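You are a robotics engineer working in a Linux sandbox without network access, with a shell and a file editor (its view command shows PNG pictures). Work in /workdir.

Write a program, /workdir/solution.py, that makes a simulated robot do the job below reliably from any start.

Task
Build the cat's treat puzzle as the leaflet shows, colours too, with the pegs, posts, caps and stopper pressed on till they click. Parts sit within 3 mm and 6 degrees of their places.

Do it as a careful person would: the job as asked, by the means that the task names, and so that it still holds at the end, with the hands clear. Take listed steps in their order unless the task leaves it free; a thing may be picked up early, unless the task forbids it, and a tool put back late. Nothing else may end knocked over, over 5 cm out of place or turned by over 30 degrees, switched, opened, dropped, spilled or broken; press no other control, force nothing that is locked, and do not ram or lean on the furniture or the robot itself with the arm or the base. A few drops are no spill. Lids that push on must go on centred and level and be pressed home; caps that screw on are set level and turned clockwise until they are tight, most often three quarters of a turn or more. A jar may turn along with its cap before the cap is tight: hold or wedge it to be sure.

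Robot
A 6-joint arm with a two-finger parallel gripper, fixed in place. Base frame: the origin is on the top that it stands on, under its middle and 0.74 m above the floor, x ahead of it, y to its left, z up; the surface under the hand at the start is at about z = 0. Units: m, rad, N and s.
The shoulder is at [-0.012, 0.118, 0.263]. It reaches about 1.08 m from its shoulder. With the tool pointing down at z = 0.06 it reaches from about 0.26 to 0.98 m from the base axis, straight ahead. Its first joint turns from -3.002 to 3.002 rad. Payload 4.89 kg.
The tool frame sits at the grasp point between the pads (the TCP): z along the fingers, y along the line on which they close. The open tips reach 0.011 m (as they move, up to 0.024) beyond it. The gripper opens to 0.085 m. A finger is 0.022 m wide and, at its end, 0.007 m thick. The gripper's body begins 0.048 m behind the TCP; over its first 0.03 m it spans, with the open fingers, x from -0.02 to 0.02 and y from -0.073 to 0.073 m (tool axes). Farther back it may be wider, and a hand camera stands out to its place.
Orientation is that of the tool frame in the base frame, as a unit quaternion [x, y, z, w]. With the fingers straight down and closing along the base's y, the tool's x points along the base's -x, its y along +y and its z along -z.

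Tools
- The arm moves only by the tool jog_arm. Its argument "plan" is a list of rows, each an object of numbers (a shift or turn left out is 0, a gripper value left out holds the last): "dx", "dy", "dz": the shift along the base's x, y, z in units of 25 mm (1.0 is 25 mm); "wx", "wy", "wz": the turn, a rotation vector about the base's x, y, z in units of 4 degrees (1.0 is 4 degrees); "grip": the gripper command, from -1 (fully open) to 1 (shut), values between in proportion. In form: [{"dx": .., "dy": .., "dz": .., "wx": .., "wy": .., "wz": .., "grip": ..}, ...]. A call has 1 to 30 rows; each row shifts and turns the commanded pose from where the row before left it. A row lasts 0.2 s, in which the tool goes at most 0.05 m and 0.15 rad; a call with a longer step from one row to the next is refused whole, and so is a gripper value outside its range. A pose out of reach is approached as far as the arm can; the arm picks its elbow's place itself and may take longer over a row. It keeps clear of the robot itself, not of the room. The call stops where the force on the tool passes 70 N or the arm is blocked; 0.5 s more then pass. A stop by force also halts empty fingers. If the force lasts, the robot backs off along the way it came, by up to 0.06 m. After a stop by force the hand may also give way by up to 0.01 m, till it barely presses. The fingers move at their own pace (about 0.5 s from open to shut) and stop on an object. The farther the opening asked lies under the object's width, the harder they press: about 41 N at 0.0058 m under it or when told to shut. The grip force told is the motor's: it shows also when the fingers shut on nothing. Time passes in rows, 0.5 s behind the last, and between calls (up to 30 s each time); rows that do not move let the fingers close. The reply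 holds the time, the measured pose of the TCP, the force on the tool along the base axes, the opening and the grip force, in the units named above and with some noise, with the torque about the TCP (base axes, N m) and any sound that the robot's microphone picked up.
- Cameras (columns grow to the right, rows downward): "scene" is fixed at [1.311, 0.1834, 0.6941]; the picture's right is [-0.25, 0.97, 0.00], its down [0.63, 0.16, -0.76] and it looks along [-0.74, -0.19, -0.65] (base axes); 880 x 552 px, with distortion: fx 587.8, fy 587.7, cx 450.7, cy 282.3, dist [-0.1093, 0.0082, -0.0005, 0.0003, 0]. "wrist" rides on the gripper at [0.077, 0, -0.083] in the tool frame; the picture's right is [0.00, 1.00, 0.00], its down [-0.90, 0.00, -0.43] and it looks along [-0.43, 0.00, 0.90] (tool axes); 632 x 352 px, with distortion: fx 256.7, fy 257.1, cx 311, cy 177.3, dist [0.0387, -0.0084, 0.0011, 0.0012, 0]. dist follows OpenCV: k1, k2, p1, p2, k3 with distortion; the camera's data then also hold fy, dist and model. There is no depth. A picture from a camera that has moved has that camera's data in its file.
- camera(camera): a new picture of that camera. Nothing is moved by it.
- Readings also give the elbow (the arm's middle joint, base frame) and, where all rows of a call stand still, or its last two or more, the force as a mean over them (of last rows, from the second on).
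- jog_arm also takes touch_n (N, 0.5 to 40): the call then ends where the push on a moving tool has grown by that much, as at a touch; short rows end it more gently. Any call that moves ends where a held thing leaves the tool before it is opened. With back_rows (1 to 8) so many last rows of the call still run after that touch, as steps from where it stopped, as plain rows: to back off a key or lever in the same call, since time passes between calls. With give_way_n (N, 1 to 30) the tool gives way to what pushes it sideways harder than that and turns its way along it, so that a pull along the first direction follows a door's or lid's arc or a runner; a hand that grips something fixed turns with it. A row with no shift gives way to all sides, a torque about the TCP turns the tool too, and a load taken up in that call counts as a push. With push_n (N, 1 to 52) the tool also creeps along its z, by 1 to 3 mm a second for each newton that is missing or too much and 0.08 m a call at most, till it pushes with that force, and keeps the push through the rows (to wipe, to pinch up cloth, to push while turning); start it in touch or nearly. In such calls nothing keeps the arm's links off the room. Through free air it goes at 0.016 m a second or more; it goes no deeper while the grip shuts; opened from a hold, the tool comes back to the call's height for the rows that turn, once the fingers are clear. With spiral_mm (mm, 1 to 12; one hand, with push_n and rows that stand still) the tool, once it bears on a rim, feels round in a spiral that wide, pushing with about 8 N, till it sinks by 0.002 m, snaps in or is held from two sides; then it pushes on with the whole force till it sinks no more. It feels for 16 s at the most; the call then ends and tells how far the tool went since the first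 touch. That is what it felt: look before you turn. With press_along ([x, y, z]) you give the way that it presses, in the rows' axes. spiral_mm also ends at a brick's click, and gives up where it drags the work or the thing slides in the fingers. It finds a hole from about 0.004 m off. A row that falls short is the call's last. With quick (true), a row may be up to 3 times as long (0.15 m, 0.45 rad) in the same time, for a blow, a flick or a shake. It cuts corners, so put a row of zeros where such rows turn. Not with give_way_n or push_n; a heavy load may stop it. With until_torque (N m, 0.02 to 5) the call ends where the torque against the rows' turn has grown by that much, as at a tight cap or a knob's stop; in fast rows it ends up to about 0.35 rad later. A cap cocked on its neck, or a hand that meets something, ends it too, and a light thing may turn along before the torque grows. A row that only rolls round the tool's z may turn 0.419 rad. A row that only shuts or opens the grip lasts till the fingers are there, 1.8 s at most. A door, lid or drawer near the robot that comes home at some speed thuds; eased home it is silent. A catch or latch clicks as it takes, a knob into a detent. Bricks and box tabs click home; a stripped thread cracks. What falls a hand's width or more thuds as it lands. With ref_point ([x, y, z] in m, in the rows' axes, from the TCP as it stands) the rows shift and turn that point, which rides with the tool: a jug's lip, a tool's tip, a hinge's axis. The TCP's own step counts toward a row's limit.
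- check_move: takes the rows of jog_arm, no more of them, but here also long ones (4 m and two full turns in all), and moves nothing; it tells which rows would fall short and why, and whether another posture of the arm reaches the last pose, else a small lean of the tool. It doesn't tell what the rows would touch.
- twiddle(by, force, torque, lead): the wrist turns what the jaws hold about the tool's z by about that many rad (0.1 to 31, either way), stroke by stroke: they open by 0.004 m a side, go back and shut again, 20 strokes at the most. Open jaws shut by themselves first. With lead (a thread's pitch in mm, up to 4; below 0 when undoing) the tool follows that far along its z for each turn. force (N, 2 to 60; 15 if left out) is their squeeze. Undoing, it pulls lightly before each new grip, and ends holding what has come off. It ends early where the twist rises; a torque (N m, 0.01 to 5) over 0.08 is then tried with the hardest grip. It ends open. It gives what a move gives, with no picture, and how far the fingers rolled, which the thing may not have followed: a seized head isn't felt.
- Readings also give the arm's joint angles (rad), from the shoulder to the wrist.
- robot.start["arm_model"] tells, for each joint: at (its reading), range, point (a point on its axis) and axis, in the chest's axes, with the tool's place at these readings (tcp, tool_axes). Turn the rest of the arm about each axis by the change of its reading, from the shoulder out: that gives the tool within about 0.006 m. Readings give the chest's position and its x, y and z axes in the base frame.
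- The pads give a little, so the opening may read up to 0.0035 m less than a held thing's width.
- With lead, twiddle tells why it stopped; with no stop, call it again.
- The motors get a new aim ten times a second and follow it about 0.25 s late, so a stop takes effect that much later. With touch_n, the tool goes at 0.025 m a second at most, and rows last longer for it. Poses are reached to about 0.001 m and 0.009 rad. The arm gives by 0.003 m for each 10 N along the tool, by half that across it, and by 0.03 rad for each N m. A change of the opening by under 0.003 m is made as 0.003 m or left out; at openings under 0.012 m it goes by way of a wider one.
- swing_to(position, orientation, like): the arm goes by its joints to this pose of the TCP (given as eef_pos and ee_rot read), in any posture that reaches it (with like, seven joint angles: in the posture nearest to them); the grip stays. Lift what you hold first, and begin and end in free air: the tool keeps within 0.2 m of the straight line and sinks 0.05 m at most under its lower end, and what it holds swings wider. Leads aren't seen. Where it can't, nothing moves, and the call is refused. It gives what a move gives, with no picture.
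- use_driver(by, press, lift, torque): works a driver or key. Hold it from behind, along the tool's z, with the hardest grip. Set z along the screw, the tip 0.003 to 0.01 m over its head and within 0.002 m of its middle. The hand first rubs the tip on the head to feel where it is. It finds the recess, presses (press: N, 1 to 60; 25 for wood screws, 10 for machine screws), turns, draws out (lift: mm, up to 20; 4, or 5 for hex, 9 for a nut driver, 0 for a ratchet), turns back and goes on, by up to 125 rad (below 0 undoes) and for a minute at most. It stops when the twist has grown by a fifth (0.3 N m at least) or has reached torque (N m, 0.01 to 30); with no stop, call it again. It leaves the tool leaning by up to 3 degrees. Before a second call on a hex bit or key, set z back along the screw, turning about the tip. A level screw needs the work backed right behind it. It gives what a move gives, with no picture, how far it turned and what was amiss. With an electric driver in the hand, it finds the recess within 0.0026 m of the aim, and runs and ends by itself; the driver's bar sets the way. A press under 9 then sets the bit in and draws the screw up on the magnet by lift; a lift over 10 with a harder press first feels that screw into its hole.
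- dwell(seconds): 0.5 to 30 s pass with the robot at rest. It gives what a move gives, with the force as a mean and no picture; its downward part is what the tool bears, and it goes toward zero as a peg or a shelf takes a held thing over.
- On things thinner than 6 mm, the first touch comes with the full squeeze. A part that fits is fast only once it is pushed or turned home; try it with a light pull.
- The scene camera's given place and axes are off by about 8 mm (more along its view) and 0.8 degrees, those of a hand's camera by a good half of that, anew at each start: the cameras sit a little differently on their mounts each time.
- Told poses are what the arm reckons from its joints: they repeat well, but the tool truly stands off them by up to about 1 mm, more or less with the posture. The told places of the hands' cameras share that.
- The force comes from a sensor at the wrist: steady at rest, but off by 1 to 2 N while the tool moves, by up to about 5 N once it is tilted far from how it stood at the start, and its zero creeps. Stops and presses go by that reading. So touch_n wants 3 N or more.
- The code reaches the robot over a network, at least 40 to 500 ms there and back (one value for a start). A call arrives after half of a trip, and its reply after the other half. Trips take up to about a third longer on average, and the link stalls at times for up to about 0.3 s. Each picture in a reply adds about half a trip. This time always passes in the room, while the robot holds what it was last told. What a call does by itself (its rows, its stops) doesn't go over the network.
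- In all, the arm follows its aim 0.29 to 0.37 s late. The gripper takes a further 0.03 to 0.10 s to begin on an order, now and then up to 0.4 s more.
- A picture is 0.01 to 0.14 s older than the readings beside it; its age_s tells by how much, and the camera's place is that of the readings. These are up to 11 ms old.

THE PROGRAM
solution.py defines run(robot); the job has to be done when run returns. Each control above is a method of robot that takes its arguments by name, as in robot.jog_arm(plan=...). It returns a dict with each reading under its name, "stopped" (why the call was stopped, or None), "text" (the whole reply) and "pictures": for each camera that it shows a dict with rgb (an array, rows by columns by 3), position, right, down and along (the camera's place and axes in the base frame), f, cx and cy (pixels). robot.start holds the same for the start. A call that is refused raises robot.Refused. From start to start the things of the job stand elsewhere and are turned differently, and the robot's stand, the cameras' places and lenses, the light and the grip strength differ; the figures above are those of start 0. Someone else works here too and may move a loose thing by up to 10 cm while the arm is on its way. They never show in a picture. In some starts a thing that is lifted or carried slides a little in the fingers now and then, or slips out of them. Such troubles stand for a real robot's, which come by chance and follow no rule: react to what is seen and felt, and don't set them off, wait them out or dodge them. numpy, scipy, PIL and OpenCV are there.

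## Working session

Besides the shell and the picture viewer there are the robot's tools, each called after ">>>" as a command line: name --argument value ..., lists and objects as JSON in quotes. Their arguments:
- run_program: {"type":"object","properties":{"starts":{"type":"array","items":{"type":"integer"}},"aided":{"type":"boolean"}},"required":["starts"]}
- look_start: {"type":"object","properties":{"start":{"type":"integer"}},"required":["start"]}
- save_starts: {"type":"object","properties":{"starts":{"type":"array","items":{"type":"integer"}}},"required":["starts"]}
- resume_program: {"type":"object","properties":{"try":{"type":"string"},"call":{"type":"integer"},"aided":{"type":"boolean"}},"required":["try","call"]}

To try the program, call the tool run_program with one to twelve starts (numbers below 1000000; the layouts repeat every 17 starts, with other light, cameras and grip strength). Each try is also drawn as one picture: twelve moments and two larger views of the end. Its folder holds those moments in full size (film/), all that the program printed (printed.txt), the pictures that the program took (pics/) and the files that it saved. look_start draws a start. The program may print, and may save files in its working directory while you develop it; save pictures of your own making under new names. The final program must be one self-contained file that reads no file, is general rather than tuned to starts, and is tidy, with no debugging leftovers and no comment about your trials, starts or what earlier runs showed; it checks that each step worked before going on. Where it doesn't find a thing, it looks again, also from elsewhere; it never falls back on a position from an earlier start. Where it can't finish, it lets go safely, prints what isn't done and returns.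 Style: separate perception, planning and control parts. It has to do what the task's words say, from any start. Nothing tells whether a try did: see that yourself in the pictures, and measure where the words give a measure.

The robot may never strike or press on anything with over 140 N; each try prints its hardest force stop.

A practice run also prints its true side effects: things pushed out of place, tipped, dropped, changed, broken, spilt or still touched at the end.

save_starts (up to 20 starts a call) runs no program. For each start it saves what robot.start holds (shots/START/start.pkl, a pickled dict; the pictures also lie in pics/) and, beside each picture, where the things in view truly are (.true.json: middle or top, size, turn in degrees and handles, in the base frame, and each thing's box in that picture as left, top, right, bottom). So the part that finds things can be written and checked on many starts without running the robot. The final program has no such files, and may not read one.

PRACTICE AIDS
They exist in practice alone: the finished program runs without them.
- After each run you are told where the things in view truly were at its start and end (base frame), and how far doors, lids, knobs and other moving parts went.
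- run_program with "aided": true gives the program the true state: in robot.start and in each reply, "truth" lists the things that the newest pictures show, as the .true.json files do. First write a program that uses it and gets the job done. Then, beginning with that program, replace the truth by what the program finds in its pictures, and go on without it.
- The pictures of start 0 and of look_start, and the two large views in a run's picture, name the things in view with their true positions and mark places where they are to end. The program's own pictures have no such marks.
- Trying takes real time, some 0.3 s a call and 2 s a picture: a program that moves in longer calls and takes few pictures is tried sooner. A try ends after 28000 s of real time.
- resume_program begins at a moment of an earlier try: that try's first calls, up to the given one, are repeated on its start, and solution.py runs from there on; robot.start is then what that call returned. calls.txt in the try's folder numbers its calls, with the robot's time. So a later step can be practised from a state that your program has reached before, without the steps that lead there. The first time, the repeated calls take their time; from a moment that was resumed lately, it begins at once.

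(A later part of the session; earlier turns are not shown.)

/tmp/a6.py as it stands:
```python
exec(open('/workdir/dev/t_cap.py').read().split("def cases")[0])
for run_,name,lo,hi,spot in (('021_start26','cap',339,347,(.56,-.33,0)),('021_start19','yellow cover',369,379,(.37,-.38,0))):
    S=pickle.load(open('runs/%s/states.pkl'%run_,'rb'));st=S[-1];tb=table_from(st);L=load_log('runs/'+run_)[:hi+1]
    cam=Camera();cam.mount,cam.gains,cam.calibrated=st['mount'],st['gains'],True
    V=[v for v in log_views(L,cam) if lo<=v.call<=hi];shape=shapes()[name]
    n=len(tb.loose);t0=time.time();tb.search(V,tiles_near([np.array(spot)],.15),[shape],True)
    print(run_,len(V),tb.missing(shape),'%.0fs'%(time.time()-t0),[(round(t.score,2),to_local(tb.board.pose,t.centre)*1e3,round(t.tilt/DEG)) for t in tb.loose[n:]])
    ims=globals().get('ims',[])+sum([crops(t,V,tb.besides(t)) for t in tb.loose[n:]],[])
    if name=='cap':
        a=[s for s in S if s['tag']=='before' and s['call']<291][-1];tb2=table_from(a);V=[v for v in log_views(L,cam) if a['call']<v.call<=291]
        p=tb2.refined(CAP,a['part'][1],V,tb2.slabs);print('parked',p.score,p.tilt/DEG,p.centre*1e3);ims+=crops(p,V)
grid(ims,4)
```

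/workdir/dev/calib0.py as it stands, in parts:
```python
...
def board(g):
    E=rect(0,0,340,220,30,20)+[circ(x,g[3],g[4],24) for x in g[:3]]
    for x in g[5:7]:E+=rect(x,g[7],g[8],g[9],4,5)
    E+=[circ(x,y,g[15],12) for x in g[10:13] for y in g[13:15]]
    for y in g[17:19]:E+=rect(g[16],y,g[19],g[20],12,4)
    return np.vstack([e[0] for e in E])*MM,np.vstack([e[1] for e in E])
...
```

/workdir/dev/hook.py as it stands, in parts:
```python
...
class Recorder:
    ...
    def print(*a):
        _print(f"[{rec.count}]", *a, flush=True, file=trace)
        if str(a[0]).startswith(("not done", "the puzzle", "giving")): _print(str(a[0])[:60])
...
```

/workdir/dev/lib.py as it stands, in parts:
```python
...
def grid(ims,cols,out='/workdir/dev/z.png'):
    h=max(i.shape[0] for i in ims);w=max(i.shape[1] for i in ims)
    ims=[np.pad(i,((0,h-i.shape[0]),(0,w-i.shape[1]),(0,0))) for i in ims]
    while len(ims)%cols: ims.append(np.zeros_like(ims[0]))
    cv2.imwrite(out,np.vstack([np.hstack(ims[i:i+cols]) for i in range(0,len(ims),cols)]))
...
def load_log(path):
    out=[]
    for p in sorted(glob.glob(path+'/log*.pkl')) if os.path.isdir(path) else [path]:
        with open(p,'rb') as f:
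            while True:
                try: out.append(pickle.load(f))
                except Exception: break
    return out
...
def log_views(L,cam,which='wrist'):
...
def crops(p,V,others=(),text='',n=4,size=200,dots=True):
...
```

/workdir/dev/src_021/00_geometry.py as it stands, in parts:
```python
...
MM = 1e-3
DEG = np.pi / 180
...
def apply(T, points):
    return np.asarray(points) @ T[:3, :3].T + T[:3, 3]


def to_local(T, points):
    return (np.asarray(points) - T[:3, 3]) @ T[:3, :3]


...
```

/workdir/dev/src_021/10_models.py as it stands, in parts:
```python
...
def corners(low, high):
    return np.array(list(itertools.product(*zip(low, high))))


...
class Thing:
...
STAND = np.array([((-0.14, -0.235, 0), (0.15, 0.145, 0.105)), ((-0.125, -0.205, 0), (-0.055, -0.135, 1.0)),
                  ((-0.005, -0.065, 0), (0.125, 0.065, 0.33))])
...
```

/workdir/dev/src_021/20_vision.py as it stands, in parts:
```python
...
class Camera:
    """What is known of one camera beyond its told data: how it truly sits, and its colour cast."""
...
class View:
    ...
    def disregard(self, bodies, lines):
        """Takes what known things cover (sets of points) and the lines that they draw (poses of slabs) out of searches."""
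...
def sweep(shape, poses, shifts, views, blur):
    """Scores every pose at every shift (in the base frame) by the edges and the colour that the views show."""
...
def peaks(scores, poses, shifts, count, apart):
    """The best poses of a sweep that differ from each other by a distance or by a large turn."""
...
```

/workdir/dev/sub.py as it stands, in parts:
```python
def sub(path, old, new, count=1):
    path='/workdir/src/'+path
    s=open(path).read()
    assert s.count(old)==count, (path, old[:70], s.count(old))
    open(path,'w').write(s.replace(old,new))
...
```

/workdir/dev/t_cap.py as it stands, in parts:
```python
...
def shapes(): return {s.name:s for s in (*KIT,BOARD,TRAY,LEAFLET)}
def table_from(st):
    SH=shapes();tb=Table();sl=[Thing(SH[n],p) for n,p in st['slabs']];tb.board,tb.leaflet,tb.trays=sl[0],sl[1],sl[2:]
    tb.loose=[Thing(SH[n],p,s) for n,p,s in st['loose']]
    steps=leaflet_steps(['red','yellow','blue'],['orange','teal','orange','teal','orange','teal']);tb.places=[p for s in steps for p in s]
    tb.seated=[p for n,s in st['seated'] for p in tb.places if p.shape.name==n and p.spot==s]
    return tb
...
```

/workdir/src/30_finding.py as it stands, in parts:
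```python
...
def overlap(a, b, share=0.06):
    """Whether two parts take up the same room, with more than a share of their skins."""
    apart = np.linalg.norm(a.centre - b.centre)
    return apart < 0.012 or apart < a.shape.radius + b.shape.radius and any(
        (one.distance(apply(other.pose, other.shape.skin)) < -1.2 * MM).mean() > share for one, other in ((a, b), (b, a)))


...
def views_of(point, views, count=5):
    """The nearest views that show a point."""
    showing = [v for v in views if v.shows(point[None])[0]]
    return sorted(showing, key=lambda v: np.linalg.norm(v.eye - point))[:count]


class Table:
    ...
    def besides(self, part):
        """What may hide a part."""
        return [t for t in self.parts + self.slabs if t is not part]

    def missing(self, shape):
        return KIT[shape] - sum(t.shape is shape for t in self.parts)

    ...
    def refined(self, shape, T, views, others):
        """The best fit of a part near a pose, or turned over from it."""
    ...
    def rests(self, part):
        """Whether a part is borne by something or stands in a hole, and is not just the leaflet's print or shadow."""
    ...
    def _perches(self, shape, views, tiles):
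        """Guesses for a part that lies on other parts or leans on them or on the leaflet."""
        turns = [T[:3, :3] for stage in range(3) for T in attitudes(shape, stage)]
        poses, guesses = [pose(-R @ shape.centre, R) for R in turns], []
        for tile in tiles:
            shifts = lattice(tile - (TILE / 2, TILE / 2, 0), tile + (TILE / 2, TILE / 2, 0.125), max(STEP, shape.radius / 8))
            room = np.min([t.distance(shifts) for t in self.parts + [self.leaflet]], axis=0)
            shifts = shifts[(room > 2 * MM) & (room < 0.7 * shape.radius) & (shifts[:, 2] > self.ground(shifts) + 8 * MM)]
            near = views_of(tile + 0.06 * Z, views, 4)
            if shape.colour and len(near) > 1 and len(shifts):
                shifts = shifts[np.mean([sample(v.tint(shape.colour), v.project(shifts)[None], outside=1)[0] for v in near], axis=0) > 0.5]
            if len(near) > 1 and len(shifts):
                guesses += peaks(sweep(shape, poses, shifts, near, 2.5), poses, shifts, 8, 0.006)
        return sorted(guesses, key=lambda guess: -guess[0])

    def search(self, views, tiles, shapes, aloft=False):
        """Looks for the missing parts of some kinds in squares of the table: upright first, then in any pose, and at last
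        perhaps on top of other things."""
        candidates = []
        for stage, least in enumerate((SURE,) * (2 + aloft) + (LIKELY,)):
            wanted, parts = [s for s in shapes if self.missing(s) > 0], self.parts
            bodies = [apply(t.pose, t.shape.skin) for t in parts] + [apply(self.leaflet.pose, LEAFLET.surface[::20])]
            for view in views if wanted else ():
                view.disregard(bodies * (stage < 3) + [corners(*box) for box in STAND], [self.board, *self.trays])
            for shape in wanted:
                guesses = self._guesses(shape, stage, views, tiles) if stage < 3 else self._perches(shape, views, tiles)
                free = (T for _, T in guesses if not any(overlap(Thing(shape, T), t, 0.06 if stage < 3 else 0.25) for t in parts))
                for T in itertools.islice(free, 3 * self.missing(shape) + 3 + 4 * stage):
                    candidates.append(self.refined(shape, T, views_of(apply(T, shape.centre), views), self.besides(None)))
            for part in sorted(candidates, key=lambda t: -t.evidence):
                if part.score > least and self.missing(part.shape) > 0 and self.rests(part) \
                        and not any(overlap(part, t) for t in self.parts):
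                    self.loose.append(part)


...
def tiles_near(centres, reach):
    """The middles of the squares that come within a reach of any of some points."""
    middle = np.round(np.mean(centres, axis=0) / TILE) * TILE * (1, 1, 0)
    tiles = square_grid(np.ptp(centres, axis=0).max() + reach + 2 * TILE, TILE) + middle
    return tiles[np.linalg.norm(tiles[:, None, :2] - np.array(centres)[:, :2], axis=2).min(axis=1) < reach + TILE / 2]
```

```bash
cd /workdir && cat > /tmp/a7.py <<'EOF'
exec(open('/workdir/dev/t_cap.py').read().split("def cases")[0])
run_,name,lo,hi,spot='021_start26','cap',339,347,(.56,-.33,0)
S=pickle.load(open('runs/%s/states.pkl'%run_,'rb'));st=S[-1];tb=table_from(st);L=load_log('runs/'+run_)[:hi+1]
cam=Camera();cam.mount,cam.gains,cam.calibrated=st['mount'],st['gains'],True
V=[v for v in log_views(L,cam) if lo<=v.call<=hi];shape=shapes()[name]
print([ (t.shape.name, (to_local(tb.board.pose,t.centre)*1e3).round()) for t in tb.parts if np.linalg.norm(t.centre-tb.board.centre)<.2])
for v in V: v.disregard([corners(*box) for box in STAND],[tb.board,*tb.trays])
G=tb._perches(shape,V,tiles_near([np.array(spot)],.15))
ims=[]
out=[]
for s,T in G[:30]:
    t=Thing(shape,T)
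    ov=any(overlap(t,p,.25) for p in tb.parts)
    p=tb.refined(shape,T,views_of(t.centre,V),tb.besides(None))
    print(round(s,2),(to_local(tb.board.pose,t.centre)*1e3).round(),ov,'->',round(p.score,2),(to_local(tb.board.pose,p.centre)*1e3).round(),round(p.tilt/DEG),tb.rests(p),any(overlap(p,q) for q in tb.parts))
    out.append(p)
c=apply(tb.board.pose,np.array([70,56,100])*MM)
p=min(out,key=lambda p:np.linalg.norm(p.centre-c)-0.01*p.score)
grid(crops(p,V,tb.besides(p)),4)
EOF
export OMP_NUM_THREADS=1; time python /tmp/a7.py
```

```text
[('post', array([140.,  56.,  53.])), ('post', array([70., 56., 53.])), ('tube', array([105.,  56.,  69.])), ('cap', array([140.,  56.,  97.]))]
0.67 [-44. 183.  10.] False -> 0.48 [-40. 175.   6.] 180 False False
0.66 [-44. 183.  10.] False -> 0.49 [-39. 178.   6.] 180 False False
0.65 [-44. 171.  10.] False -> 0.42 [-45. 173.   9.] 90 False False
0.65 [-44. 187.  18.] False -> 0.34 [-40. 186.  21.] 135 False False
0.65 [-40. 175.  18.] False -> 0.62 [-36. 175.  21.] 3 False False
0.64 [-56. 187.  10.] False -> 0.51 [-56. 181.  12.] 46 False False
0.64 [-40. 183.  14.] False -> 0.36 [-45. 181.   6.] 92 False False
0.64 [-48. 183.  10.] False -> 0.4 [-51. 183.   7.] 52 False False
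0.64 [-44. 183.  10.] False -> 0.49 [-39. 178.   6.] 180 False False
0.63 [-48. 171.  14.] False -> 0.45 [-46. 172.  13.] 90 False False
0.63 [-48. 183.  10.] False -> 0.48 [-46. 177.   7.] 86 False False
0.63 [-36. 175.  18.] False -> 0.48 [-33. 175.  14.] 50 False False
0.63 [-40. 183.  10.] False -> 0.47 [-35. 178.  18.] 106 False False
0.62 [-40. 175.  18.] False -> 0.62 [-35. 176.  19.] 80 False False
0.62 [-40. 175.  18.] False -> 0.46 [-40. 176.   9.] 90 False False
0.62 [-32. 171.  22.] False -> 0.45 [-32. 173.  17.] 48 False False
0.6 [ 60. 167.  10.] False -> 0.42 [ 61. 165.  12.] 91 False False
0.58 [ 60. 167.  18.] False -> 0.37 [ 60. 165.  17.] 91 False False
0.58 [ 52. 167.  14.] False -> 0.47 [ 55. 168.   9.] 90 False False
0.58 [104.  51.  58.] False -> 0.3 [105.  49.  58.] 52 True True
0.58 [124.  43.  66.] False -> 0.39 [126.  43.  65.] 57 True True
0.58 [148. 211.  94.] False -> 0.3 [150. 207.  95.] 57 False False
0.58 [ 68. 167.  10.] False -> 0.51 [ 71. 167.   9.] 90 False False
0.58 [144. 215.  98.] False -> 0.21 [144. 216.  98.] 48 False False
0.58 [ 64. 167.  10.] False -> 0.46 [ 67. 168.  10.] 90 False False
0.57 [104.  59.  82.] False -> 0.36 [105.  56.  81.] 81 True True
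0.57 [152. 219.  90.] False -> 0.42 [150. 219.  87.] 65 False False
0.57 [124.  63.  94.] False -> 0.36 [128.  62.  95.] 58 True True
0.57 [100.  51.  86.] False -> 0.33 [99. 51. 86.] 90 True False
0.57 [ 76.  55. 102.] False -> 0.77 [74. 56. 99.] 37 True False
real	0m11.975s
user	0m11.630s
sys	0m0.326s
```

View /workdir/dev/z.png

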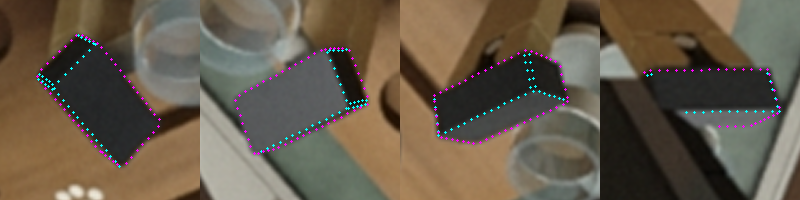

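```bash
cd /workdir && cat > /tmp/e6.py <<'EOF'
exec(open('/workdir/dev/sub.py').read())
f='30_finding.py'
sub(f,'''                guesses += peaks(sweep(shape, poses, shifts, near, 2.5), poses, shifts, 8, 0.006)
        return sorted(guesses, key=lambda guess: -guess[0])''','''                best = peaks(sweep(shape, poses, shifts, near, 2.5), poses, shifts, 8, 0.006)
                guesses += [(score - 0.03 * rank, T) for rank, (score, T) in enumerate(best)]
        return sorted(guesses, key=lambda guess: -guess[0])''')
sub(f,'''3 * self.missing(shape) + 3 + 4 * stage)''','''3 * self.missing(shape) + (3, 7, 11, 30)[stage])''')
EOF
python /tmp/e6.py; export OMP_NUM_THREADS=1; time python /tmp/a6.py; cat src/60_control.py
```

```text
021_start26 4 0 15s [(0.77, array([74.1 , 55.53, 99.4 ]), 37)]
parked 0.8014498244488433 0.0002776064408700815 [ 861.49 -431.46   24.81]
021_start19 4 0 6s [(0.74, array([-130.91,   63.18,   54.18]), 19)]


# ======================================================================================
# Control: the arm, the fingers and the cameras
# ======================================================================================

STILL = {"dx": 0.0}
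STIFFNESS = 3000.0              # of the arm against a push from below, N/m


class Setback(Exception):
    """A step did not work and has to be planned anew."""


class NoWay(Setback):
    """The arm has no clear way to any of the poses that it was offered."""


class Hand:
    """Moves the arm and the fingers, takes pictures, and keeps the newest readings."""

    def __init__(self, robot):
        self.robot = robot
        self.arm = Arm(robot.start["arm_model"], np.array(robot.start["chest position"]))
        self.wrist_camera, self.scene_camera = Camera(), Camera()
        self.clicked = False
        self._note(robot.start)
        self.idle_force = self.force

    def _note(self, reply):
        self.reply = reply
        self.tool = pose(reply["eef_pos"], Rotation.from_quat(reply["ee_rot"]).as_matrix())
        self.opening = round(reply["width"], 4)
        self.force = np.array(reply["mean force"] if "mean force" in reply else reply["ft_force"])
        self.squeeze = reply["finger_force"]
        self.clicked = self.clicked or "snap" in str(reply.get("heard"))

    def _rows(self, legs):
        rows, last = [], self.tool
        for leg in legs:
            rows += [STILL] * (2 if rows else 0)
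            for T in leg:
                step = np.r_[(T[:3, 3] - last[:3, 3]) / 0.025, rotvec(T[:3, :3] @ last[:3, :3].T) / (4 * DEG)]
                rows.append(dict(zip(("dx", "dy", "dz", "wx", "wy", "wz"), step.tolist())))
                last = T
        return rows

    def _jog(self, rows, per_call=30, **options):
        """Runs rows; tells whether they all ran."""
        for first in range(0, len(rows), per_call):
            try:
                self._note(self.robot.jog_arm(plan=rows[first:first + per_call], **options))
            except self.robot.Refused as refusal:
                raise Setback(f"a move was refused ({refusal})") from None
            if self.reply["stopped"]:
                return False
        return True

    def _line(self, goal, step):
        """Poses on the straight way to a goal, at most a step apart."""
        shift, turn = goal[:3, 3] - self.tool[:3, 3], rotvec(goal[:3, :3] @ self.tool[:3, :3].T)
        count = int(np.ceil(max(np.linalg.norm(shift) / step, np.linalg.norm(turn) / (10 * step), 1)))
        return [pose(self.tool[:3, 3] + t * shift, rot(t * turn) @ self.tool[:3, :3]) for t in np.arange(1, count + 1) / count]

    def can_follow(self, poses):
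        picks = np.unique(np.r_[np.linspace(0, len(poses) - 1, 26).round(), max(len(poses) - 2, 0)].astype(int))
        try:
            return not self.robot.check_move(plan=self._rows([[poses[k] for k in picks]])).get("would fall short")
        except self.robot.Refused:
            return True

    def follow(self, legs):
        """Runs through free air along legs of poses, pausing at the corners between them."""
        if not self._jog(self._rows(legs) + [STILL]):
            raise Setback(f"a move was stopped ({self.reply['stopped']})")
        if legs and gap(self.tool, legs[-1][-1])[0] > 0.03:
            raise Setback("a move fell short")

    def creep(self, way):
        """Follows poses slowly, ready to stop at a light touch; tells whether it got through. The calls are short since
        the force's zero drifts as the hand tilts."""
        return self._jog(self._rows([way]) + [STILL], 12, touch_n=4.5)

    def withdraw(self, height):
        """Goes straight up, gently at first."""
        first = min(height, 0.016)
        leg = self._line(shifted(self.tool, Z * first), 0.004)
        self.follow([leg + glide(leg[-1], shifted(leg[-1], Z * (height - first)))])

    def feel(self, goal, force, step=0.005):
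        """Goes straight toward a pose until it is there or something pushes back; tells whether something did."""
        return not self._jog(self._rows([self._line(goal, step)]), touch_n=force)

    def tap(self, over, depth, force):
        """Rises, moves to a pose and goes down from there by some depth, or until something pushes back."""
        way = [shifted(self.tool, Z * (over[2, 3] - self.tool[2, 3]) * share) for share in (0.5, 1)]
        self._jog(self._rows([way, [over]]) + [STILL])
        self.feel(shifted(self.tool, -depth * Z), force, 2.5 * MM)

    def settle(self, goal, point=np.zeros(3)):
        """Corrects the pose in free air until a point of the tool is where it would be in a goal pose."""
        if gap(self.tool, goal)[1] > 0.4 * DEG:
            self._jog(self._rows([self._line(goal, 0.005)]) + [STILL])
        for _ in range(2):
            error = apply(goal, point) - apply(self.tool, point)
            if np.abs(error[:2]).max() > 0.6 * MM or abs(error[2]) > 2 * MM:
                self._jog(self._rows([self._line(shifted(self.tool, error), 0.005)]) + [STILL])
        if np.linalg.norm(apply(goal, point) - apply(self.tool, point)) > 4 * MM:
            raise Setback("the hand does not get to its place")
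        self.idle_force = self.force

    def push(self, force, rows=8, **options):
        self._jog([STILL] * rows, push_n=force, press_along=[0, 0, -1], **options)

    def relax(self):
        """Rises until the hand no longer presses down."""
        for _ in range(4):
            load = self.force[2] - self.idle_force[2]
            if load < 3:
                return
            self._jog(self._rows([self._line(shifted(self.tool, Z * max((load - 1) / STIFFNESS, MM)), 0.004)]) + [STILL])

    def set_opening(self, opening):
        if abs(opening - self.opening) > 1.5 * MM:
            self._jog([{"grip": float(np.clip(1 - 2 * opening / WIDE, -1, 1))}])

    def wrist_view(self):
        return View(self.robot.camera(camera="wrist")["pictures"]["wrist"], self.wrist_camera, self.tool, self.opening)

    def scene_view(self):
        return View(self.robot.camera(camera="scene")["pictures"]["scene"], self.scene_camera)


class Pilot:
    """Takes the hand, with what it carries, from place to place."""

    def __init__(self, hand, table):
        self.hand, self.table = hand, table
        self.load = self.pinch = None           # the held part, in the tool frame, and how it is held

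    def room(self, *without):
        return Room(self.hand.arm, [t for t in self.table.parts + self.table.slabs if t not in without])

    def rise(self):
        height = CRUISE - lowest_point(self.hand.tool, self.hand.opening, self.load)
        if height > 3 * MM:
            self.hand.withdraw(height)

    def check_load(self):
        """Notes it if the held part has left the fingers."""
        if self.load and self.hand.opening < self.pinch.width * MM - 5 * MM:
            print(f"the {self.load.shape.name} has slipped out")
            self.table.lose(Thing(self.load.shape, self.hand.tool @ self.load.pose))
            self.load = None

    def look_at_load(self):
        """Fits the held part to a new view; gives the view and how far the part is from where it was thought to be."""
        view = self.hand.wrist_view()
        self.check_load()
        if not self.load:
            raise Setback("the hand is empty")
        before, now = self.load, fit_load(self.load, view)
        self.load = now if now.score > LOST else before
        return view, (np.linalg.norm(self.load.centre - before.centre), gap(self.load.pose, before.pose)[1])

    def is_feasible(self, room, way):
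        """Has the robot check a way that comes near to the arm's limits."""
        return room.arm_room(way).min() > 0.04 or self.hand.can_follow(way)

    def carry(self, options, ends):
        """Takes the held part to the first of some options that there is a way to, if possible low."""
        hand, room = self.hand, self.room()
        for option in options[:4]:
            goal, onward = ends(option)
            way = plan_carry(room, hand.tool, goal, hand.opening, self.load)
            if way and self.is_feasible(room, way + [onward]):
                print("      carry", len(way), "rows, foot", np.round([1e3 * lowest_point(T, hand.opening, self.load) for T in way[::max(len(way) // 8, 1)]]))  # DEV
                if hand.creep(way):
                    return option
                print("      bump", hand.reply["stopped"], hand.force)  # DEV
                hand.withdraw(0.03)
                self.look_at_load()
                raise Setback("the carried part met something")
        return self.go(options, ends)

    def go(self, options, ends=lambda T: (T, T), opening=None):
        """Goes to the first of some options that there is a clear way to, feeling its way down; gives that option.
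        Each option has two ends: the pose to go to, and one under it that the arm has to reach afterward."""
        hand, room = self.hand, self.room()
        self.rise()
        for option in itertools.islice(options, 20):
            goal, onward = ends(option)
            if opening:
                hand.set_opening(opening(option))
                self.rise()
            above = over_parts(goal, hand.opening, self.load)
            legs = plan_path(room, hand.tool, above, hand.opening, self.load)
            if legs is not None and self.is_feasible(room, [T for leg in legs for T in leg] + [goal, onward]):
                hand.follow(legs)
                if above[2, 3] > goal[2, 3] + MM and hand.feel(goal, 8):
                    raise Setback(f"the way down was stopped ({hand.reply['stopped']})")
                return option
            print("      no way:", legs is not None)  # DEV
        raise NoWay("there is no clear way for the arm")

    def look(self, eyes, points, yaws=None):
        """A list with the view of some points from the best of some places; empty if the arm gets to none."""
        self.rise()
        if not self.load:
            self.hand.set_opening(WIDE)
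        try:
            self.go(view_poses(self.room(), self.hand.tool, eyes, points, yaws))
        except Setback as setback:
            print("      no view:", setback)  # DEV
            return []
        return [self.hand.wrist_view()]

    def look_round(self, point, count, hiding):
        """Near views of a point from several sides."""
        views = []
        for _ in range(count):
            views += self.look(eyes_round(point, hiding, [v.eye for v in views]), square_grid(0.03, 0.03) + point)
        return views

    def look_over(self, frame, sides=((-1, -1), (-1, 1), (1, 1), (1, -1))):
        """Views that together cover an area somewhat larger than a tray."""
        sides = [np.r_[side, 0] for side in sides]
        first = np.argmin([np.linalg.norm(apply(frame, side * 0.1) - self.hand.tool[:3, 3]) for side in sides])
        views = []
        for side in sides[first:] + sides[:first]:
            eye = apply(frame, side * (0.08, 0.11, 0) + 0.25 * Z)
            views += self.look(eyes_near(eye), apply(frame, square_grid(0.12, 0.06) + side * (0.03, 0.05, 0)))
        return views
real	0m28.727s
user	0m27.646s
sys	0m0.679s
```

```bash
cd /workdir && cat dev/build.sh dev/hook.py && sh dev/build.sh && python dev/lint.py; awk 'length>130 {print FILENAME": "FNR": "length}' solution.py | wc -l; awk 'length>120' solution.py | wc -l; wc solution.py
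```

```text
cd /workdir
if [ $# -eq 0 ]; then cat src/*.py | grep -v '# DEV$' > solution.py; else cat src/*.py > solution.py; fi
for h in "$@"; do cat dev/$h.py >> solution.py; done
python -c "import ast;ast.parse(open('/workdir/solution.py').read())" && wc -l solution.py


import pickle, time, traceback
class Recorder:
    def __init__(self, robot):
        self.robot, self.Refused, self.start = robot, robot.Refused, robot.start
        self.file, self.count, self.waited, self.t0 = open("log00.pkl", "wb"), 0, 0.0, time.time()
        self.save("start", {}, robot.start)
    def save(self, name, args, reply):
        if isinstance(reply, dict):
            reply = dict(reply)
            reply["pictures"] = {c: {**p, "rgb": cv2.imencode(".png", p["rgb"], [cv2.IMWRITE_PNG_COMPRESSION, 1])[1]} for c, p in (reply.get("pictures") or {}).items()}
        pickle.dump((name, args, reply), self.file); self.file.flush()
        if self.file.tell() > 30e6:
            self.file = open("log%02d.pkl" % (int(self.file.name[3:5]) + 1), "wb")
    def __getattr__(self, name):
        def call(**args):
            t = time.time(); self.count += 1
            try:
                reply = getattr(self.robot, name)(**args)
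            except self.robot.Refused as e:
                self.save(name, args, "refused " + str(e)); print("REFUSED", name, e); raise
            self.waited += time.time() - t
            self.save(name, args, reply)
            return reply
        return call
_run, _print = run, print
def run(robot):
    global print
    rec = Recorder(robot)
    trace = open("trace.txt", "w")
    def print(*a):
        _print(f"[{rec.count}]", *a, flush=True, file=trace)
        if str(a[0]).startswith(("not done", "the puzzle", "giving")): _print(str(a[0])[:60])
    np.set_printoptions(suppress=True, linewidth=160, precision=2)
    try:
        _run(rec)
    except Exception:
        _print(traceback.format_exc()[-500:]); _print(traceback.format_exc(), file=trace, flush=True)
    _print(f"calls {rec.count} real {time.time()-rec.t0:.0f}s waited {rec.waited:.0f}s began {time.strftime('%H:%M:%S', time.gmtime(rec.t0))}")

_fin, _sur = Builder.finish, Surveyor.map_parts
def map_parts(self, *a):
    if not hasattr(self, "first"): self.first = Thing(LEAFLET, self.table.leaflet.pose.copy())
    return _sur(self, *a)
def finish(self):
    _fin(self)
    s = self.surveyor
    if s.face_leaflet(self.table.leaflet.pose): _print("leaflet %.0f mm %.0f deg" % (np.linalg.norm(self.table.leaflet.centre - s.first.centre) * 1e3, gap(self.table.leaflet.pose, s.first.pose)[1] / DEG))
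Builder.finish, Surveyor.map_parts = finish, map_parts
2792 solution.py
undefined []
attrs []
unused ['run']
long [(422, 138), (432, 136), (440, 138), (449, 141), (1178, 139), (1838, 148), (1840, 136), (2360, 136)]
18
82
  2792  17915 145383 solution.py
```

```bash
cd /workdir && cat src/00_geometry.py src/40_motion.py
```

```text
"""Builds the cat's treat puzzle as its leaflet shows.

The file has five parts: geometry, models of the things, perception, planning and control.
Lengths are in metres unless they are multiplied by MM; poses are 4x4 matrices in the base frame.
"""
import functools
import itertools
from dataclasses import dataclass, field

import cv2
import numpy as np
from scipy import ndimage
from scipy.spatial.transform import Rotation

# ======================================================================================
# Geometry
# ======================================================================================

MM = 1e-3
DEG = np.pi / 180
X, Y, Z = np.eye(3)


def unit(v):
    v = np.asarray(v, float)
    return v / np.maximum(np.linalg.norm(v, axis=-1, keepdims=True), 1e-12)


def rot(vector):
    """Rotation matrix of a rotation vector."""
    return cv2.Rodrigues(np.asarray(vector, float))[0]


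def rotvec(matrix):
    return Rotation.from_matrix(matrix).as_rotvec()


def pose(position=(0, 0, 0), rotation=None):
    T = np.eye(4)
    T[:3, 3] = position
    if rotation is not None:
        T[:3, :3] = rotation
    return T


def flat_pose(x, y, z, yaw):
    return pose((x, y, z), rot(Z * yaw))


def inverse(T):
    return pose(-T[:3, :3].T @ T[:3, 3], T[:3, :3].T)


def apply(T, points):
    return np.asarray(points) @ T[:3, :3].T + T[:3, 3]


def to_local(T, points):
    return (np.asarray(points) - T[:3, 3]) @ T[:3, :3]


def shifted(T, shift):
    return pose(T[:3, 3] + shift, T[:3, :3])


def yaw_of(T):
    return np.arctan2(T[1, 0], T[0, 0])


def wrap(angle):
    return (angle + np.pi) % (2 * np.pi) - np.pi


def angle_between(a, b):
    return np.arccos(np.clip(unit(a) @ unit(b), -1, 1))


def swing(a, b):
    """The smallest rotation that takes direction a to direction b."""
    axis = np.cross(a, b)
    if np.linalg.norm(axis) < 1e-9:
        axis = np.cross(a, X if abs(unit(a)[0]) < 0.9 else Y)
    return rot(unit(axis) * angle_between(a, b))


def gap(A, B):
    """Distance and angle between two poses."""
    cosine = (np.trace(A[:3, :3].T @ B[:3, :3]) - 1) / 2
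    return np.linalg.norm(A[:3, 3] - B[:3, 3]), np.arccos(np.clip(cosine, -1, 1))


def square_grid(half, step):
    """Points in a square of the plane z = 0 around the origin."""
    count = int(half / step + 1e-6)
    s = np.arange(-count, count + 1) * step
    return np.c_[np.repeat(s, len(s)), np.tile(s, len(s)), np.zeros(len(s) ** 2)]


def lattice(low, high, step):
    """Points at equal steps in a box, laid out from its middle."""
    middle, counts = np.add(low, high) / 2, (np.subtract(high, low) / 2 / step + 1e-6).astype(int)
    return middle + (np.indices(2 * counts + 1).reshape(3, -1).T - counts) * step


# ======================================================================================
# Planning: the arm, clearances and paths
# ======================================================================================

DOWN = np.diag([-1.0, 1.0, -1.0])                   # fingers down, closing along the base's y
WIDE = 0.085
CAMERA_PLACE = np.array([0.077, 0.0, -0.0825])       # the wrist camera in the tool frame
CAMERA_AXES = rot(Y * -25.4 * DEG) @ np.c_[Y, -X, Z]
ROW_SHIFT, ROW_TURN = 0.045, 0.14
CRUISE = 0.12                                       # the hand travels over this height, above any loose part
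HOUSING_RADIUS, HOUSING_REACH = 0.06, 0.207
FOREARM_MARGIN = 0.022                              # the robot keeps its forearm this far from its pole


class Arm:
    """Closed-form kinematics of the arm in its elbow-up posture, and its links as balls."""

    def __init__(self, model, chest):
        points, axes = np.array(model["point"]) + chest, np.array(model["axis"])
        self.shoulder = points[0]
        lateral = axes[1]
        in_plane = points - np.outer((points - self.shoulder) @ lateral, lateral)
        self.upper = np.linalg.norm(in_plane[3] - in_plane[1])
        self.fore = np.linalg.norm(in_plane[4] - in_plane[3])
        self.offset = (points[6] - self.shoulder) @ lateral
        self.wrist = (points[6] - points[5]) @ -axes[5]
        self.hand = (np.array(model["tcp"]) + chest - points[5]) @ axes[6]
        self.range = np.array(model["range"])[[0, 1, 3, 4, 5, 6]] + (0.13, -0.13)

    def solve(self, poses):
        """For each tool pose: whether it is in reach, the joint angles, and the links' balls (x, y, z, radius)."""
        poses = np.asarray(poses)
        x, z = poses[:, :3, 0], poses[:, :3, 2]
        hub = poses[:, :3, 3] - self.hand * z - self.shoulder
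        radius = np.hypot(hub[:, 0], hub[:, 1])
        pan = np.arctan2(hub[:, 1], hub[:, 0]) - np.arcsin(np.minimum(self.offset / radius, 1))
        out = np.c_[np.cos(pan), np.sin(pan), 0 * pan]
        side = np.cross(Z, out)
        link = unit(np.cross(z, side))
        knee = hub - self.wrist * link
        reach, height = (knee * out).sum(axis=1), knee[:, 2]
        cosine = (reach ** 2 + height ** 2 - self.upper ** 2 - self.fore ** 2) / (2 * self.upper * self.fore)
        elbow = np.arccos(np.clip(cosine, -1, 1))
        lift = np.arctan2(reach, height) - np.arctan2(self.fore * np.sin(elbow), self.upper + self.fore * np.cos(elbow))
        pitch = lift + elbow - np.arctan2(-link[:, 2], (link * out).sum(axis=1))
        swivel = np.arccos(np.clip((z * side).sum(axis=1), -1, 1))
        roll = np.arctan2(-(x * np.cross(z, link)).sum(axis=1), -(x * link).sum(axis=1))
        joints = np.c_[pan, lift, elbow, pitch, swivel, roll]
        fine = ((joints > self.range[:, 0]) & (joints < self.range[:, 1])).all(axis=1)
        fine &= (radius > self.offset + 0.03) & (np.abs(np.cos(swivel)) < 0.94)
        bend = self.upper * (np.sin(lift)[:, None] * out + np.cos(lift)[:, None] * Z)
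        links = [(0.138 * side, 0.138 * side + bend, 0.058, 12), (bend + 0.007 * side, knee - 0.127 * side, 0.05, 10),
                 (knee - 0.16 * side, knee, 0.046, 5), (knee - 0.025 * link, hub, 0.046, 4),
                 (hub - 0.025 * z, hub + 0.08 * z, 0.046, 4)]
        balls = [np.c_[self.shoulder + a + t * (b - a), np.full(len(poses), r)]
                 for a, b, r, count in links for t in np.linspace(0, 1, count)]
        return fine, joints, np.stack(balls, axis=1)


@functools.lru_cache(maxsize=None)
def hand_cloud(opening):
    """Points on the hand's edges and faces in the tool frame."""
    points = []
    for low, high in hand_boxes(opening):
        counts = np.ceil((high - low) / (0.006 if high[2] > 0 else 0.012)).astype(int) + 1
        index = np.indices(counts).reshape(3, -1).T
        points.append((low + index / (counts - 1) * (high - low))[((index == 0) | (index == counts - 1)).any(axis=1)])
    return np.concatenate(points)


class Room:
    """The things on the table as obstacles to the arm."""

    def __init__(self, arm, things):
        self.arm, self.things = arm, things
        self.parts = [t for t in things if isinstance(t.shape, PartShape)]
        self.slabs = [t for t in things if isinstance(t.shape, SlabShape)]
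        self.tall = [t for t in self.slabs if t.shape is LEAFLET]

    def least_pan(self):
        """The first joint's angle at which the shoulder's housing, which sticks out to the arm's left, meets the leaflet."""
        points = np.concatenate([np.empty((0, 3))] + [apply(t.pose, t.shape.surface) for t in self.tall]) - self.arm.shoulder
        x, y, _ = points[(points[:, 2] > -HOUSING_RADIUS) & (np.hypot(*points[:, :2].T) < HOUSING_REACH)].T
        return (np.arctan2(y, x) + np.arctan2(HOUSING_RADIUS, np.hypot(x, y)) - np.pi / 2).max(initial=-np.pi)

    def arm_room(self, poses):
        """Least gap between the links and what stands tall, or the hand and the arm; -1 out of reach."""
        fine, _, balls = self.arm.solve(poses)
        room = (balls[..., 2] - balls[..., 3] - 0.07).min(axis=1)
        for thing in self.tall:
            room = np.minimum(room, (thing.distance(balls[:, 3:, :3]) - balls[:, 3:, 3]).min(axis=1))
        for low, high in STAND:
            room = np.minimum(room, (box_distance(balls[:, 22:, :3], low, high) - balls[:, 22:, 3]).min(axis=1))
        for thing in [t for t in self.parts if t.centre[2] + t.shape.radius > 0.08]:
            between = np.linalg.norm(balls[:, 22:, :3] - thing.centre, axis=2) - balls[:, 22:, 3]
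            room = np.minimum(room, between.min(axis=1) - thing.shape.radius + 0.01)
        beside_pole = np.linalg.norm(balls[..., :2] - POLE, axis=2) - balls[..., 3] - POLE_RADIUS
        room = np.min([room, beside_pole.min(axis=1), beside_pole[:, 12:22].min(axis=1) - FOREARM_MARGIN], axis=0)
        lens = (np.asarray(poses) @ np.r_[CAMERA_PLACE - 0.016 * Z, 1])[:, None, :3]
        outer = np.concatenate([balls[:, 27:], np.concatenate([lens, np.full((len(lens), 1, 1), 0.025)], axis=2)], axis=1)
        for inner, rest in ((balls[:, :12], outer), (balls[:, 12:22], outer[:, -2:])):
            between = np.linalg.norm(inner[:, :, None, :3] - rest[:, None, :, :3], axis=3)
            room = np.minimum(room, (between - inner[:, :, None, 3] - rest[:, None, :, 3]).min(axis=(1, 2)) + 0.01)
        return np.where(fine, room, -1.0)

    def arm_passes(self, poses, ends):
        """Whether the arm can follow some poses on the way between two, near which it may have less room."""
        away = np.array([[gap(T, end) for end in ends] for T in poses]) @ (0.4, 0.03)
        need = np.minimum(0.012, (self.arm_room(ends) - 0.003 + away / 8).min(axis=1))
        return np.abs(np.diff(self.arm.solve(poses)[1], axis=0)).max(initial=0) < 0.6 and (self.arm_room(poses) >= need)[1:].all()

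    def hand_room(self, tool, opening, enough=0.03):
        """Least gaps between the hand and the parts, and between the hand and what they rest on or beside."""
        points = apply(tool, hand_cloud(round(opening, 3)))
        low = points[:, 2].min()
        ground = min([low, enough] + [t.distance(points).min() for t in (self.slabs if low < 0.025 + enough else self.tall)])
        if np.hypot(*tool[:2, 3]) < 0.5:
            ground = min([ground] + [box_distance(points, a, b).min() - 0.005 for a, b in STAND])
        boxes, room = hand_boxes(opening)[:, :, None], enough
        for part in self.parts if low < 0.125 + enough else ():
            if box_distance(to_local(tool, part.centre), boxes[:, 0], boxes[:, 1]).min() < part.shape.radius + room:
                skin = apply(inverse(tool) @ part.pose, part.shape.skin)
                room = min(room, box_distance(skin, boxes[:, 0], boxes[:, 1]).min())
        return room, ground

    def load_room(self, load, enough=0.03):
        """Least gap between a carried part and everything else."""
        points = apply(load.pose, load.shape.skin)
        near = [t for t in self.parts if np.linalg.norm(t.centre - load.centre) < t.shape.radius + load.shape.radius + enough]
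        return min([points[:, 2].min(), enough] + [t.distance(points).min() for t in self.slabs + near])

    def free_room(self, tool, opening, load=None):
        """Least gap around the hand and its load (a Thing given in the tool frame)."""
        room = min(self.hand_room(tool, opening))
        return min(room, self.load_room(Thing(load.shape, tool @ load.pose))) if load else room


def lean_and_yaw(R):
    """Splits a tool orientation into its lean from pointing down (a rotation vector) and its yaw."""
    lean = swing(-Z, R[:, 2])
    return rotvec(lean), yaw_of(lean.T @ R @ DOWN)


def tool_rotation(yaw, lean=(0, 0, 0)):
    return rot(lean) @ rot(Z * yaw) @ DOWN


def glide(start, goal, laps=0, pivot=None, pace=1.0):
    """Poses from start to goal, a row apart, straight or round a pivot; the yaw may go the long way round."""
    (lean0, yaw0), (lean1, yaw1) = lean_and_yaw(start[:3, :3]), lean_and_yaw(goal[:3, :3])
    turn = wrap(yaw1 - yaw0) + 2 * np.pi * laps

    def between(count):
        t = np.linspace(0, 1, count + 1)[:, None]
        places = start[:3, 3] + t * (goal[:3, 3] - start[:3, 3])
        if pivot is not None:
            a, b = (np.log(complex(*(T[:2, 3] - pivot[:2]))) for T in (start, goal))
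            arc = np.exp(a + t[:, 0] * (b - a))
            places[:, :2] = np.c_[arc.real, arc.imag] + pivot[:2]
        return places, Rotation.from_rotvec(lean0 + t * (lean1 - lean0)) * Rotation.from_rotvec((yaw0 + t * turn) * Z)

    places, turns = between(60)
    effort = max(np.linalg.norm(np.diff(places, axis=0), axis=1).max() / ROW_SHIFT,
                 (turns[1:] * turns[:-1].inv()).magnitude().max() / ROW_TURN)
    places, turns = between(int(np.ceil(60 * effort / pace - 0.001)))
    return [pose(place, R @ DOWN) for place, R in zip(places[1:], turns.as_matrix()[1:])]


def lowest_point(tool, opening, load=None):
    """Height of the lowest point of the hand and its load."""
    low = (hand_cloud(round(opening, 3)) @ tool[2, :3]).min() + tool[2, 3]
    return min(low, apply(tool @ load.pose, load.shape.skin)[:, 2].min()) if load else low


def over_parts(tool, opening, load=None):
    """The pose raised, if need be, so that the hand and its load clear all parts."""
    return shifted(tool, Z * max(CRUISE - lowest_point(tool, opening, load), 0))


def laps_between(arm, start, goal):
    """The whole turns to add to the short change of yaw between two poses, so that the wrist stays in its range."""
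    roll = arm.solve([start, goal])[1][:, [0, 5]] @ (1, -1)
    return round((roll[1] - roll[0] - wrap(lean_and_yaw(goal[:3, :3])[1] - lean_and_yaw(start[:3, :3])[1])) / (2 * np.pi))


def plan_path(room, start, goal, opening, load=None, margin=0.015):
    """Legs (lists of poses) of a clear way between two poses that are over all parts; None if there is none."""
    ends = np.array([start, goal])
    hand_ends = np.array([room.free_room(T, opening, load) for T in ends])
    if room.arm_room(ends)[1] < 0 or hand_ends[1] < 0:
        return None

    def is_clear(leg, first):
        away = np.array([[gap(T, end) for end in ends] for T in [first] + leg]) @ (0.4, 0.03)
        needs = np.minimum(margin, (hand_ends - 0.002 + away / 8).min(axis=1))
        return room.arm_passes(np.array([first] + leg), ends) and all(
            lowest_point(T, opening, load) > CRUISE - 0.005 and room.free_room(T, opening, load) >= need
            for T, need in zip(leg, needs[1:]))

    def eased(T):
        """The pose moved toward the middle of the arm's reach."""
        outward = (T[:3, 3] - room.arm.shoulder) * (1, 1, 0)
        return shifted(T, unit(unit(outward) + 0.3 * X) * 0.6 - outward)

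    laps = laps_between(room.arm, start, goal)
    lows = [lowest_point(T, opening, load) for T in ends]
    for detour, level in itertools.product((False, True), CRUISE + np.array([0, 0.015, 0.04, 0.08, 0.12, 0.17, 0.22, 0.28])):
        a, b = (shifted(T, Z * max(level - low, 0)) for T, low in zip(ends, lows))
        c, d = (eased(a), eased(b)) if detour else (a, b)
        outer = [(glide(p, q), p) for p, q in ((start, a), (a, c), (d, b), (b, goal))]
        if all(is_clear(*leg) for leg in outer):
            for pivot in (None, room.arm.shoulder):
                cross = glide(c, d, laps, pivot)
                if is_clear(cross, c):
                    return [leg for leg in (outer[0][0], outer[1][0], cross, outer[2][0], outer[3][0]) if leg]
    return None


def trip_costs(room, start, goals, per_row=0.01):
    """Costs of going from a pose to each of several: for the rows that it takes, and for shoving the leaflet."""
    joints = room.arm.solve(np.array([start, *goals]))[1]
    shift = np.linalg.norm(np.array(goals)[:, :3, 3] - start[:3, 3], axis=1)
    rows = np.maximum(shift / ROW_SHIFT, np.abs(joints[1:, 3:] - joints[0, 3:]).max(axis=1) / ROW_TURN)
    return per_row * rows + 7 * np.maximum(room.least_pan - joints[1:, 0], 0)


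def eyes_near(eye):
    """Places for the wrist camera at and near one, with their costs."""
    dodges = [rise * Z for rise in (0, 0.025, 0.05, 0.08, 0.12)]
    dodges += [sign * far * a + 0.02 * Z for a in (X, Y) for sign in (1, -1) for far in (0.05, 0.11)]
    return [(eye + dodge, 12 * np.linalg.norm(dodge)) for dodge in dodges]


def eyes_round(point, things, earlier):
    """Places for the wrist camera round a point, with costs that favour a near, free sight unlike some earlier ones."""
    eyes = []
    for (out, up), turn in itertools.product(((0.11, 0.215), (0.06, 0.23), (0.18, 0.22), (0.13, 0.3)), range(0, 360, 30)):
        eye = np.r_[point[:2], up] + rot(Z * turn * DEG) @ X * out
        apart = min([angle_between(eye - point, e - point) for e in earlier] + [np.pi])
        hidden = any(t.hides(point[None], eye)[0] for t in things)
        eyes.append((eye, 12 * np.linalg.norm(eye - point) + 5 * ramp(apart, 45 * DEG, 0) + 3 * hidden))
    return eyes


def view_poses(room, start, eyes, points, yaws=None):
    """Tool poses that put the wrist camera at one of some places and show the points beside the fingers, best first."""
    if yaws is None:
        yaws = lean_and_yaw(start[:3, :3])[1] + np.arange(12) * 30 * DEG
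    options = list(itertools.product(eyes, [tool_rotation(yaw) for yaw in yaws], (0.0, 0.2, 0.55)))
    places, cost = np.array([eye[0] for eye, _, _ in options]), np.array([eye[1] for eye, _, _ in options])
    R, slack = np.array([option[1] for option in options]), np.array([option[2] for option in options])
    aim, sight = R @ CAMERA_AXES @ unit((0, -0.17, 1)), unit(points.mean(axis=0) - places)
    turn = np.maximum(np.arccos(np.clip((aim * sight).sum(axis=1), -1, 1)) - slack, 0)
    R = Rotation.from_rotvec(unit(np.cross(aim, sight)) * turn[:, None]).as_matrix() @ R
    seen = (points - places[:, None]) @ R @ CAMERA_AXES
    u, v = (seen[..., k] / np.maximum(seen[..., 2], 1e-3) for k in (0, 1))
    shown = (np.abs(u) < 1.05) & (v > -0.6) & (v < np.where(np.abs(u) < 0.27, 0.55, 0.09))
    poses = np.array([pose(place - r @ CAMERA_PLACE, r) for place, r in zip(places, R)])
    cost += 6 * (1 - shown.mean(axis=1)) + np.arccos(np.clip(-R[:, 2, 2], -1, 1)) + trip_costs(room, start, poses, 0.04)
    cost[room.arm_room(poses) < 0.015] = np.inf
    for k in np.argsort(cost)[:np.isfinite(cost).sum()]:
        if lowest_point(poses[k], WIDE) > CRUISE and room.free_room(poses[k], WIDE) > 0.018:
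            yield poses[k]
```

```bash
cd /workdir && awk 'length>126 && !/# DEV$/ {print FILENAME":"FNR":"$0}' src/*.py
```

```text
src/10_models.py:294:    return [(rot(sign * axis * tilt * DEG), extra + (tilt / 45) ** 2) for tilt in degrees for sign in ((1, -1) if tilt else (1,))]
src/10_models.py:298:    profile = [(0, 0), (3.4, 0), (4.8, 1.5), (4.8, 12), (9, 12), (9, 24), (7.05, height - 3), (6.2, height - 0.9), (4.4, height),
src/10_models.py:312:    return PartShape(colour + " cover", (44, 44, 26), colour, [Lathe(profile)], pinches, tilted(Y, 0, 25, 50, 135, 180), (0, 180))
src/10_models.py:319:    return PartShape("post", (12, 30, 90), None, [Prism(outline, -6, 6, ACROSS_X)], pinches, tilted(Y, 0, 90) + tilted(X, 90), crease=0.7)
src/10_models.py:329:    return PartShape("tube", (82, 33, 64), "white", solids, pinches, tilted(X, 0, 90) + tilted(X, 15, extra=1) + tilted(Y, 15, extra=1),
src/10_models.py:337:    return PartShape("cap", (19, 37, 13.4), "black", [block], pinches, tilted(Y, 0, 25, 90, 180) + tilted(X, 25) + tilted(X, 90, extra=5),
src/10_models.py:346:    return PartShape("fence", (128, 12, 40), "green", [Prism(outline, -6, 6, ACROSS_Y)], pinches, tilted(Y, 0, 90) + tilted(X, 90, extra=10))
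src/10_models.py:376:                    [rectangle(424, 300), PLAN_OUTLINE + PLAN_CENTRE, rectangle(408, 88, (0, -13)), rectangle(204, 176, (0, 31))],
src/20_vision.py:129:                cv2.fillConvexPoly(self.explained[0], cv2.convexHull(np.clip(self.project(points), -4e3, 4e3).astype(np.int32)), 1)
src/20_vision.py:178:            total, a, b = (cv2.blur((levels[0] * f).astype(np.float32), (41, 41)) for f in (1, np.cos(2 * angle), np.sin(2 * angle)))
src/20_vision.py:250:                tint = cv2.remap(view.tint(shape.colour), *pixels(apply(T, shape.core)), cv2.INTER_NEAREST, borderValue=UNSEEN)
src/20_vision.py:369:                J = np.c_[np.c_[gradient, np.cross(world - T[:3, 3], gradient)] * (not on_hand), -inner, -np.cross(local, inner)]
src/20_vision.py:400:        shifts = shifts[np.linalg.norm(shifts[:, :2] + centre[:2] - other.centre[:2], axis=1) > (0.11 if shape is LEAFLET else 0.19)]
src/30_finding.py:28:    fits = [fit(PLAN, T, [view], prior) for _, T in peaks(sweep(PLAN, [guess], shifts, [view], 2.0), [guess], shifts, 4, 0.005)]
src/30_finding.py:37:    (covers, cover_clarity), (pegs, peg_clarity) = colours_at(WELLS, 4 * MM, list(COVERS)), colours_at(PEG_HOLES, MM, list(PEGS))
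src/30_finding.py:141:        resting = fit(shape, shifted(level, -drop * Z), views, stiffness((10, 10, 0.15), (0.05, 0.05, 20)), others, (4, 3, 2, 1.5))
src/30_finding.py:142:        return resting if resting.score > part.score - 0.06 or abs(drop) < 2 * MM and angle_between(up, rest) < 4 * DEG else part
src/30_finding.py:195:                shifts = shifts[np.mean([sample(v.tint(shape.colour), v.project(shifts)[None], outside=1)[0] for v in near], axis=0) > 0.5]
src/30_finding.py:212:                free = (T for _, T in guesses if not any(overlap(Thing(shape, T), t, 0.06 if stage < 3 else 0.25) for t in parts))
src/40_motion.py:112:        return np.abs(np.diff(self.arm.solve(poses)[1], axis=0)).max(initial=0) < 0.6 and (self.arm_room(poses) >= need)[1:].all()
src/50_grasps.py:155:        tips = lattice(low + np.array([-8, 0, 3]) * MM, np.minimum(high + (8 * MM, 0, 3 * MM), low + (1, 0, 0.04)), shape.radius / 13)
src/50_grasps.py:250:    goal_poses, goal_costs, most_lean = np.array([g.pose for g in goals]), np.array([g.cost for g in goals]), goals[0].most_lean
src/50_grasps.py:323:    for k, (rank, spot), turn in itertools.product(np.flatnonzero(tilts <= max(most_tilt, tilts.min() + DEG)), enumerate(spots), range(0, 360, 30)):
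src/50_grasps.py:325:        goals.append(Goal(pose(spot - R @ shape.centre * (1, 1, 0) - Z * shape.lowest(R), R), None, 0.2 * rank + shape.put_downs[k][1]))
src/50_grasps.py:378:        costs = costs + stop_costs(room, Relief(things, tools[:, :3, 3]), tools, 0.0, [(0.0, 0.0)])[0] + trip_costs(room, start, tools)
src/60_control.py:63:        return [pose(self.tool[:3, 3] + t * shift, rot(t * turn) @ self.tool[:3, :3]) for t in np.arange(1, count + 1) / count]
src/70_survey.py:39:        return [v for spot in ((-0.3, -0.1), (-0.3, 0.25), (0.3, 0.25), (0.3, -0.1)) for v in self.look_down(apply(board, (*spot, 0)))]
src/70_survey.py:146:                yield from find_slab(TRAY, views, self.table.board.centre, 0.5, np.arange(0, 180, 4) * DEG, self.table.slabs)[:1]
src/70_survey.py:165:        centres = [apply(slab.pose, (x, y, 0)) for slab in (table.board, *table.trays) for x in (-0.07, 0.07) for y in (-0.08, 0.08)]
src/70_survey.py:240:                  if 0.2 < np.linalg.norm(spot[:2] - self.hand.arm.shoulder[:2]) < 1.0 and table.leaflet.distance(spot[None])[0] > 0.03]
src/80_build.py:47:            todo = [place for place in step if not self.is_done(place) and all(base in self.table.seated for base in place.bases)]
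src/80_build.py:81:                       key=lambda t: (t.tilt < 15 * DEG, -t.pose[2, 3] // 0.008, np.linalg.norm(t.centre - table.board.centre)))
src/80_build.py:105:            start, end = pilot.go(plan_shoves(pilot.room(), hand.tool, tray, part), lambda way: (shifted(way[0], 0.03 * Z), way[1]))
src/80_build.py:360:        stops = plan_parkings(pilot.room(), hand.tool, pilot.load, pilot.pinch, self.spots, home_goals(self.table, pilot.load, places))
src/80_build.py:402:        for place in [p for p in table.seated if p not in self.latched and not any(p in other.bases for other in table.seated)]:
```

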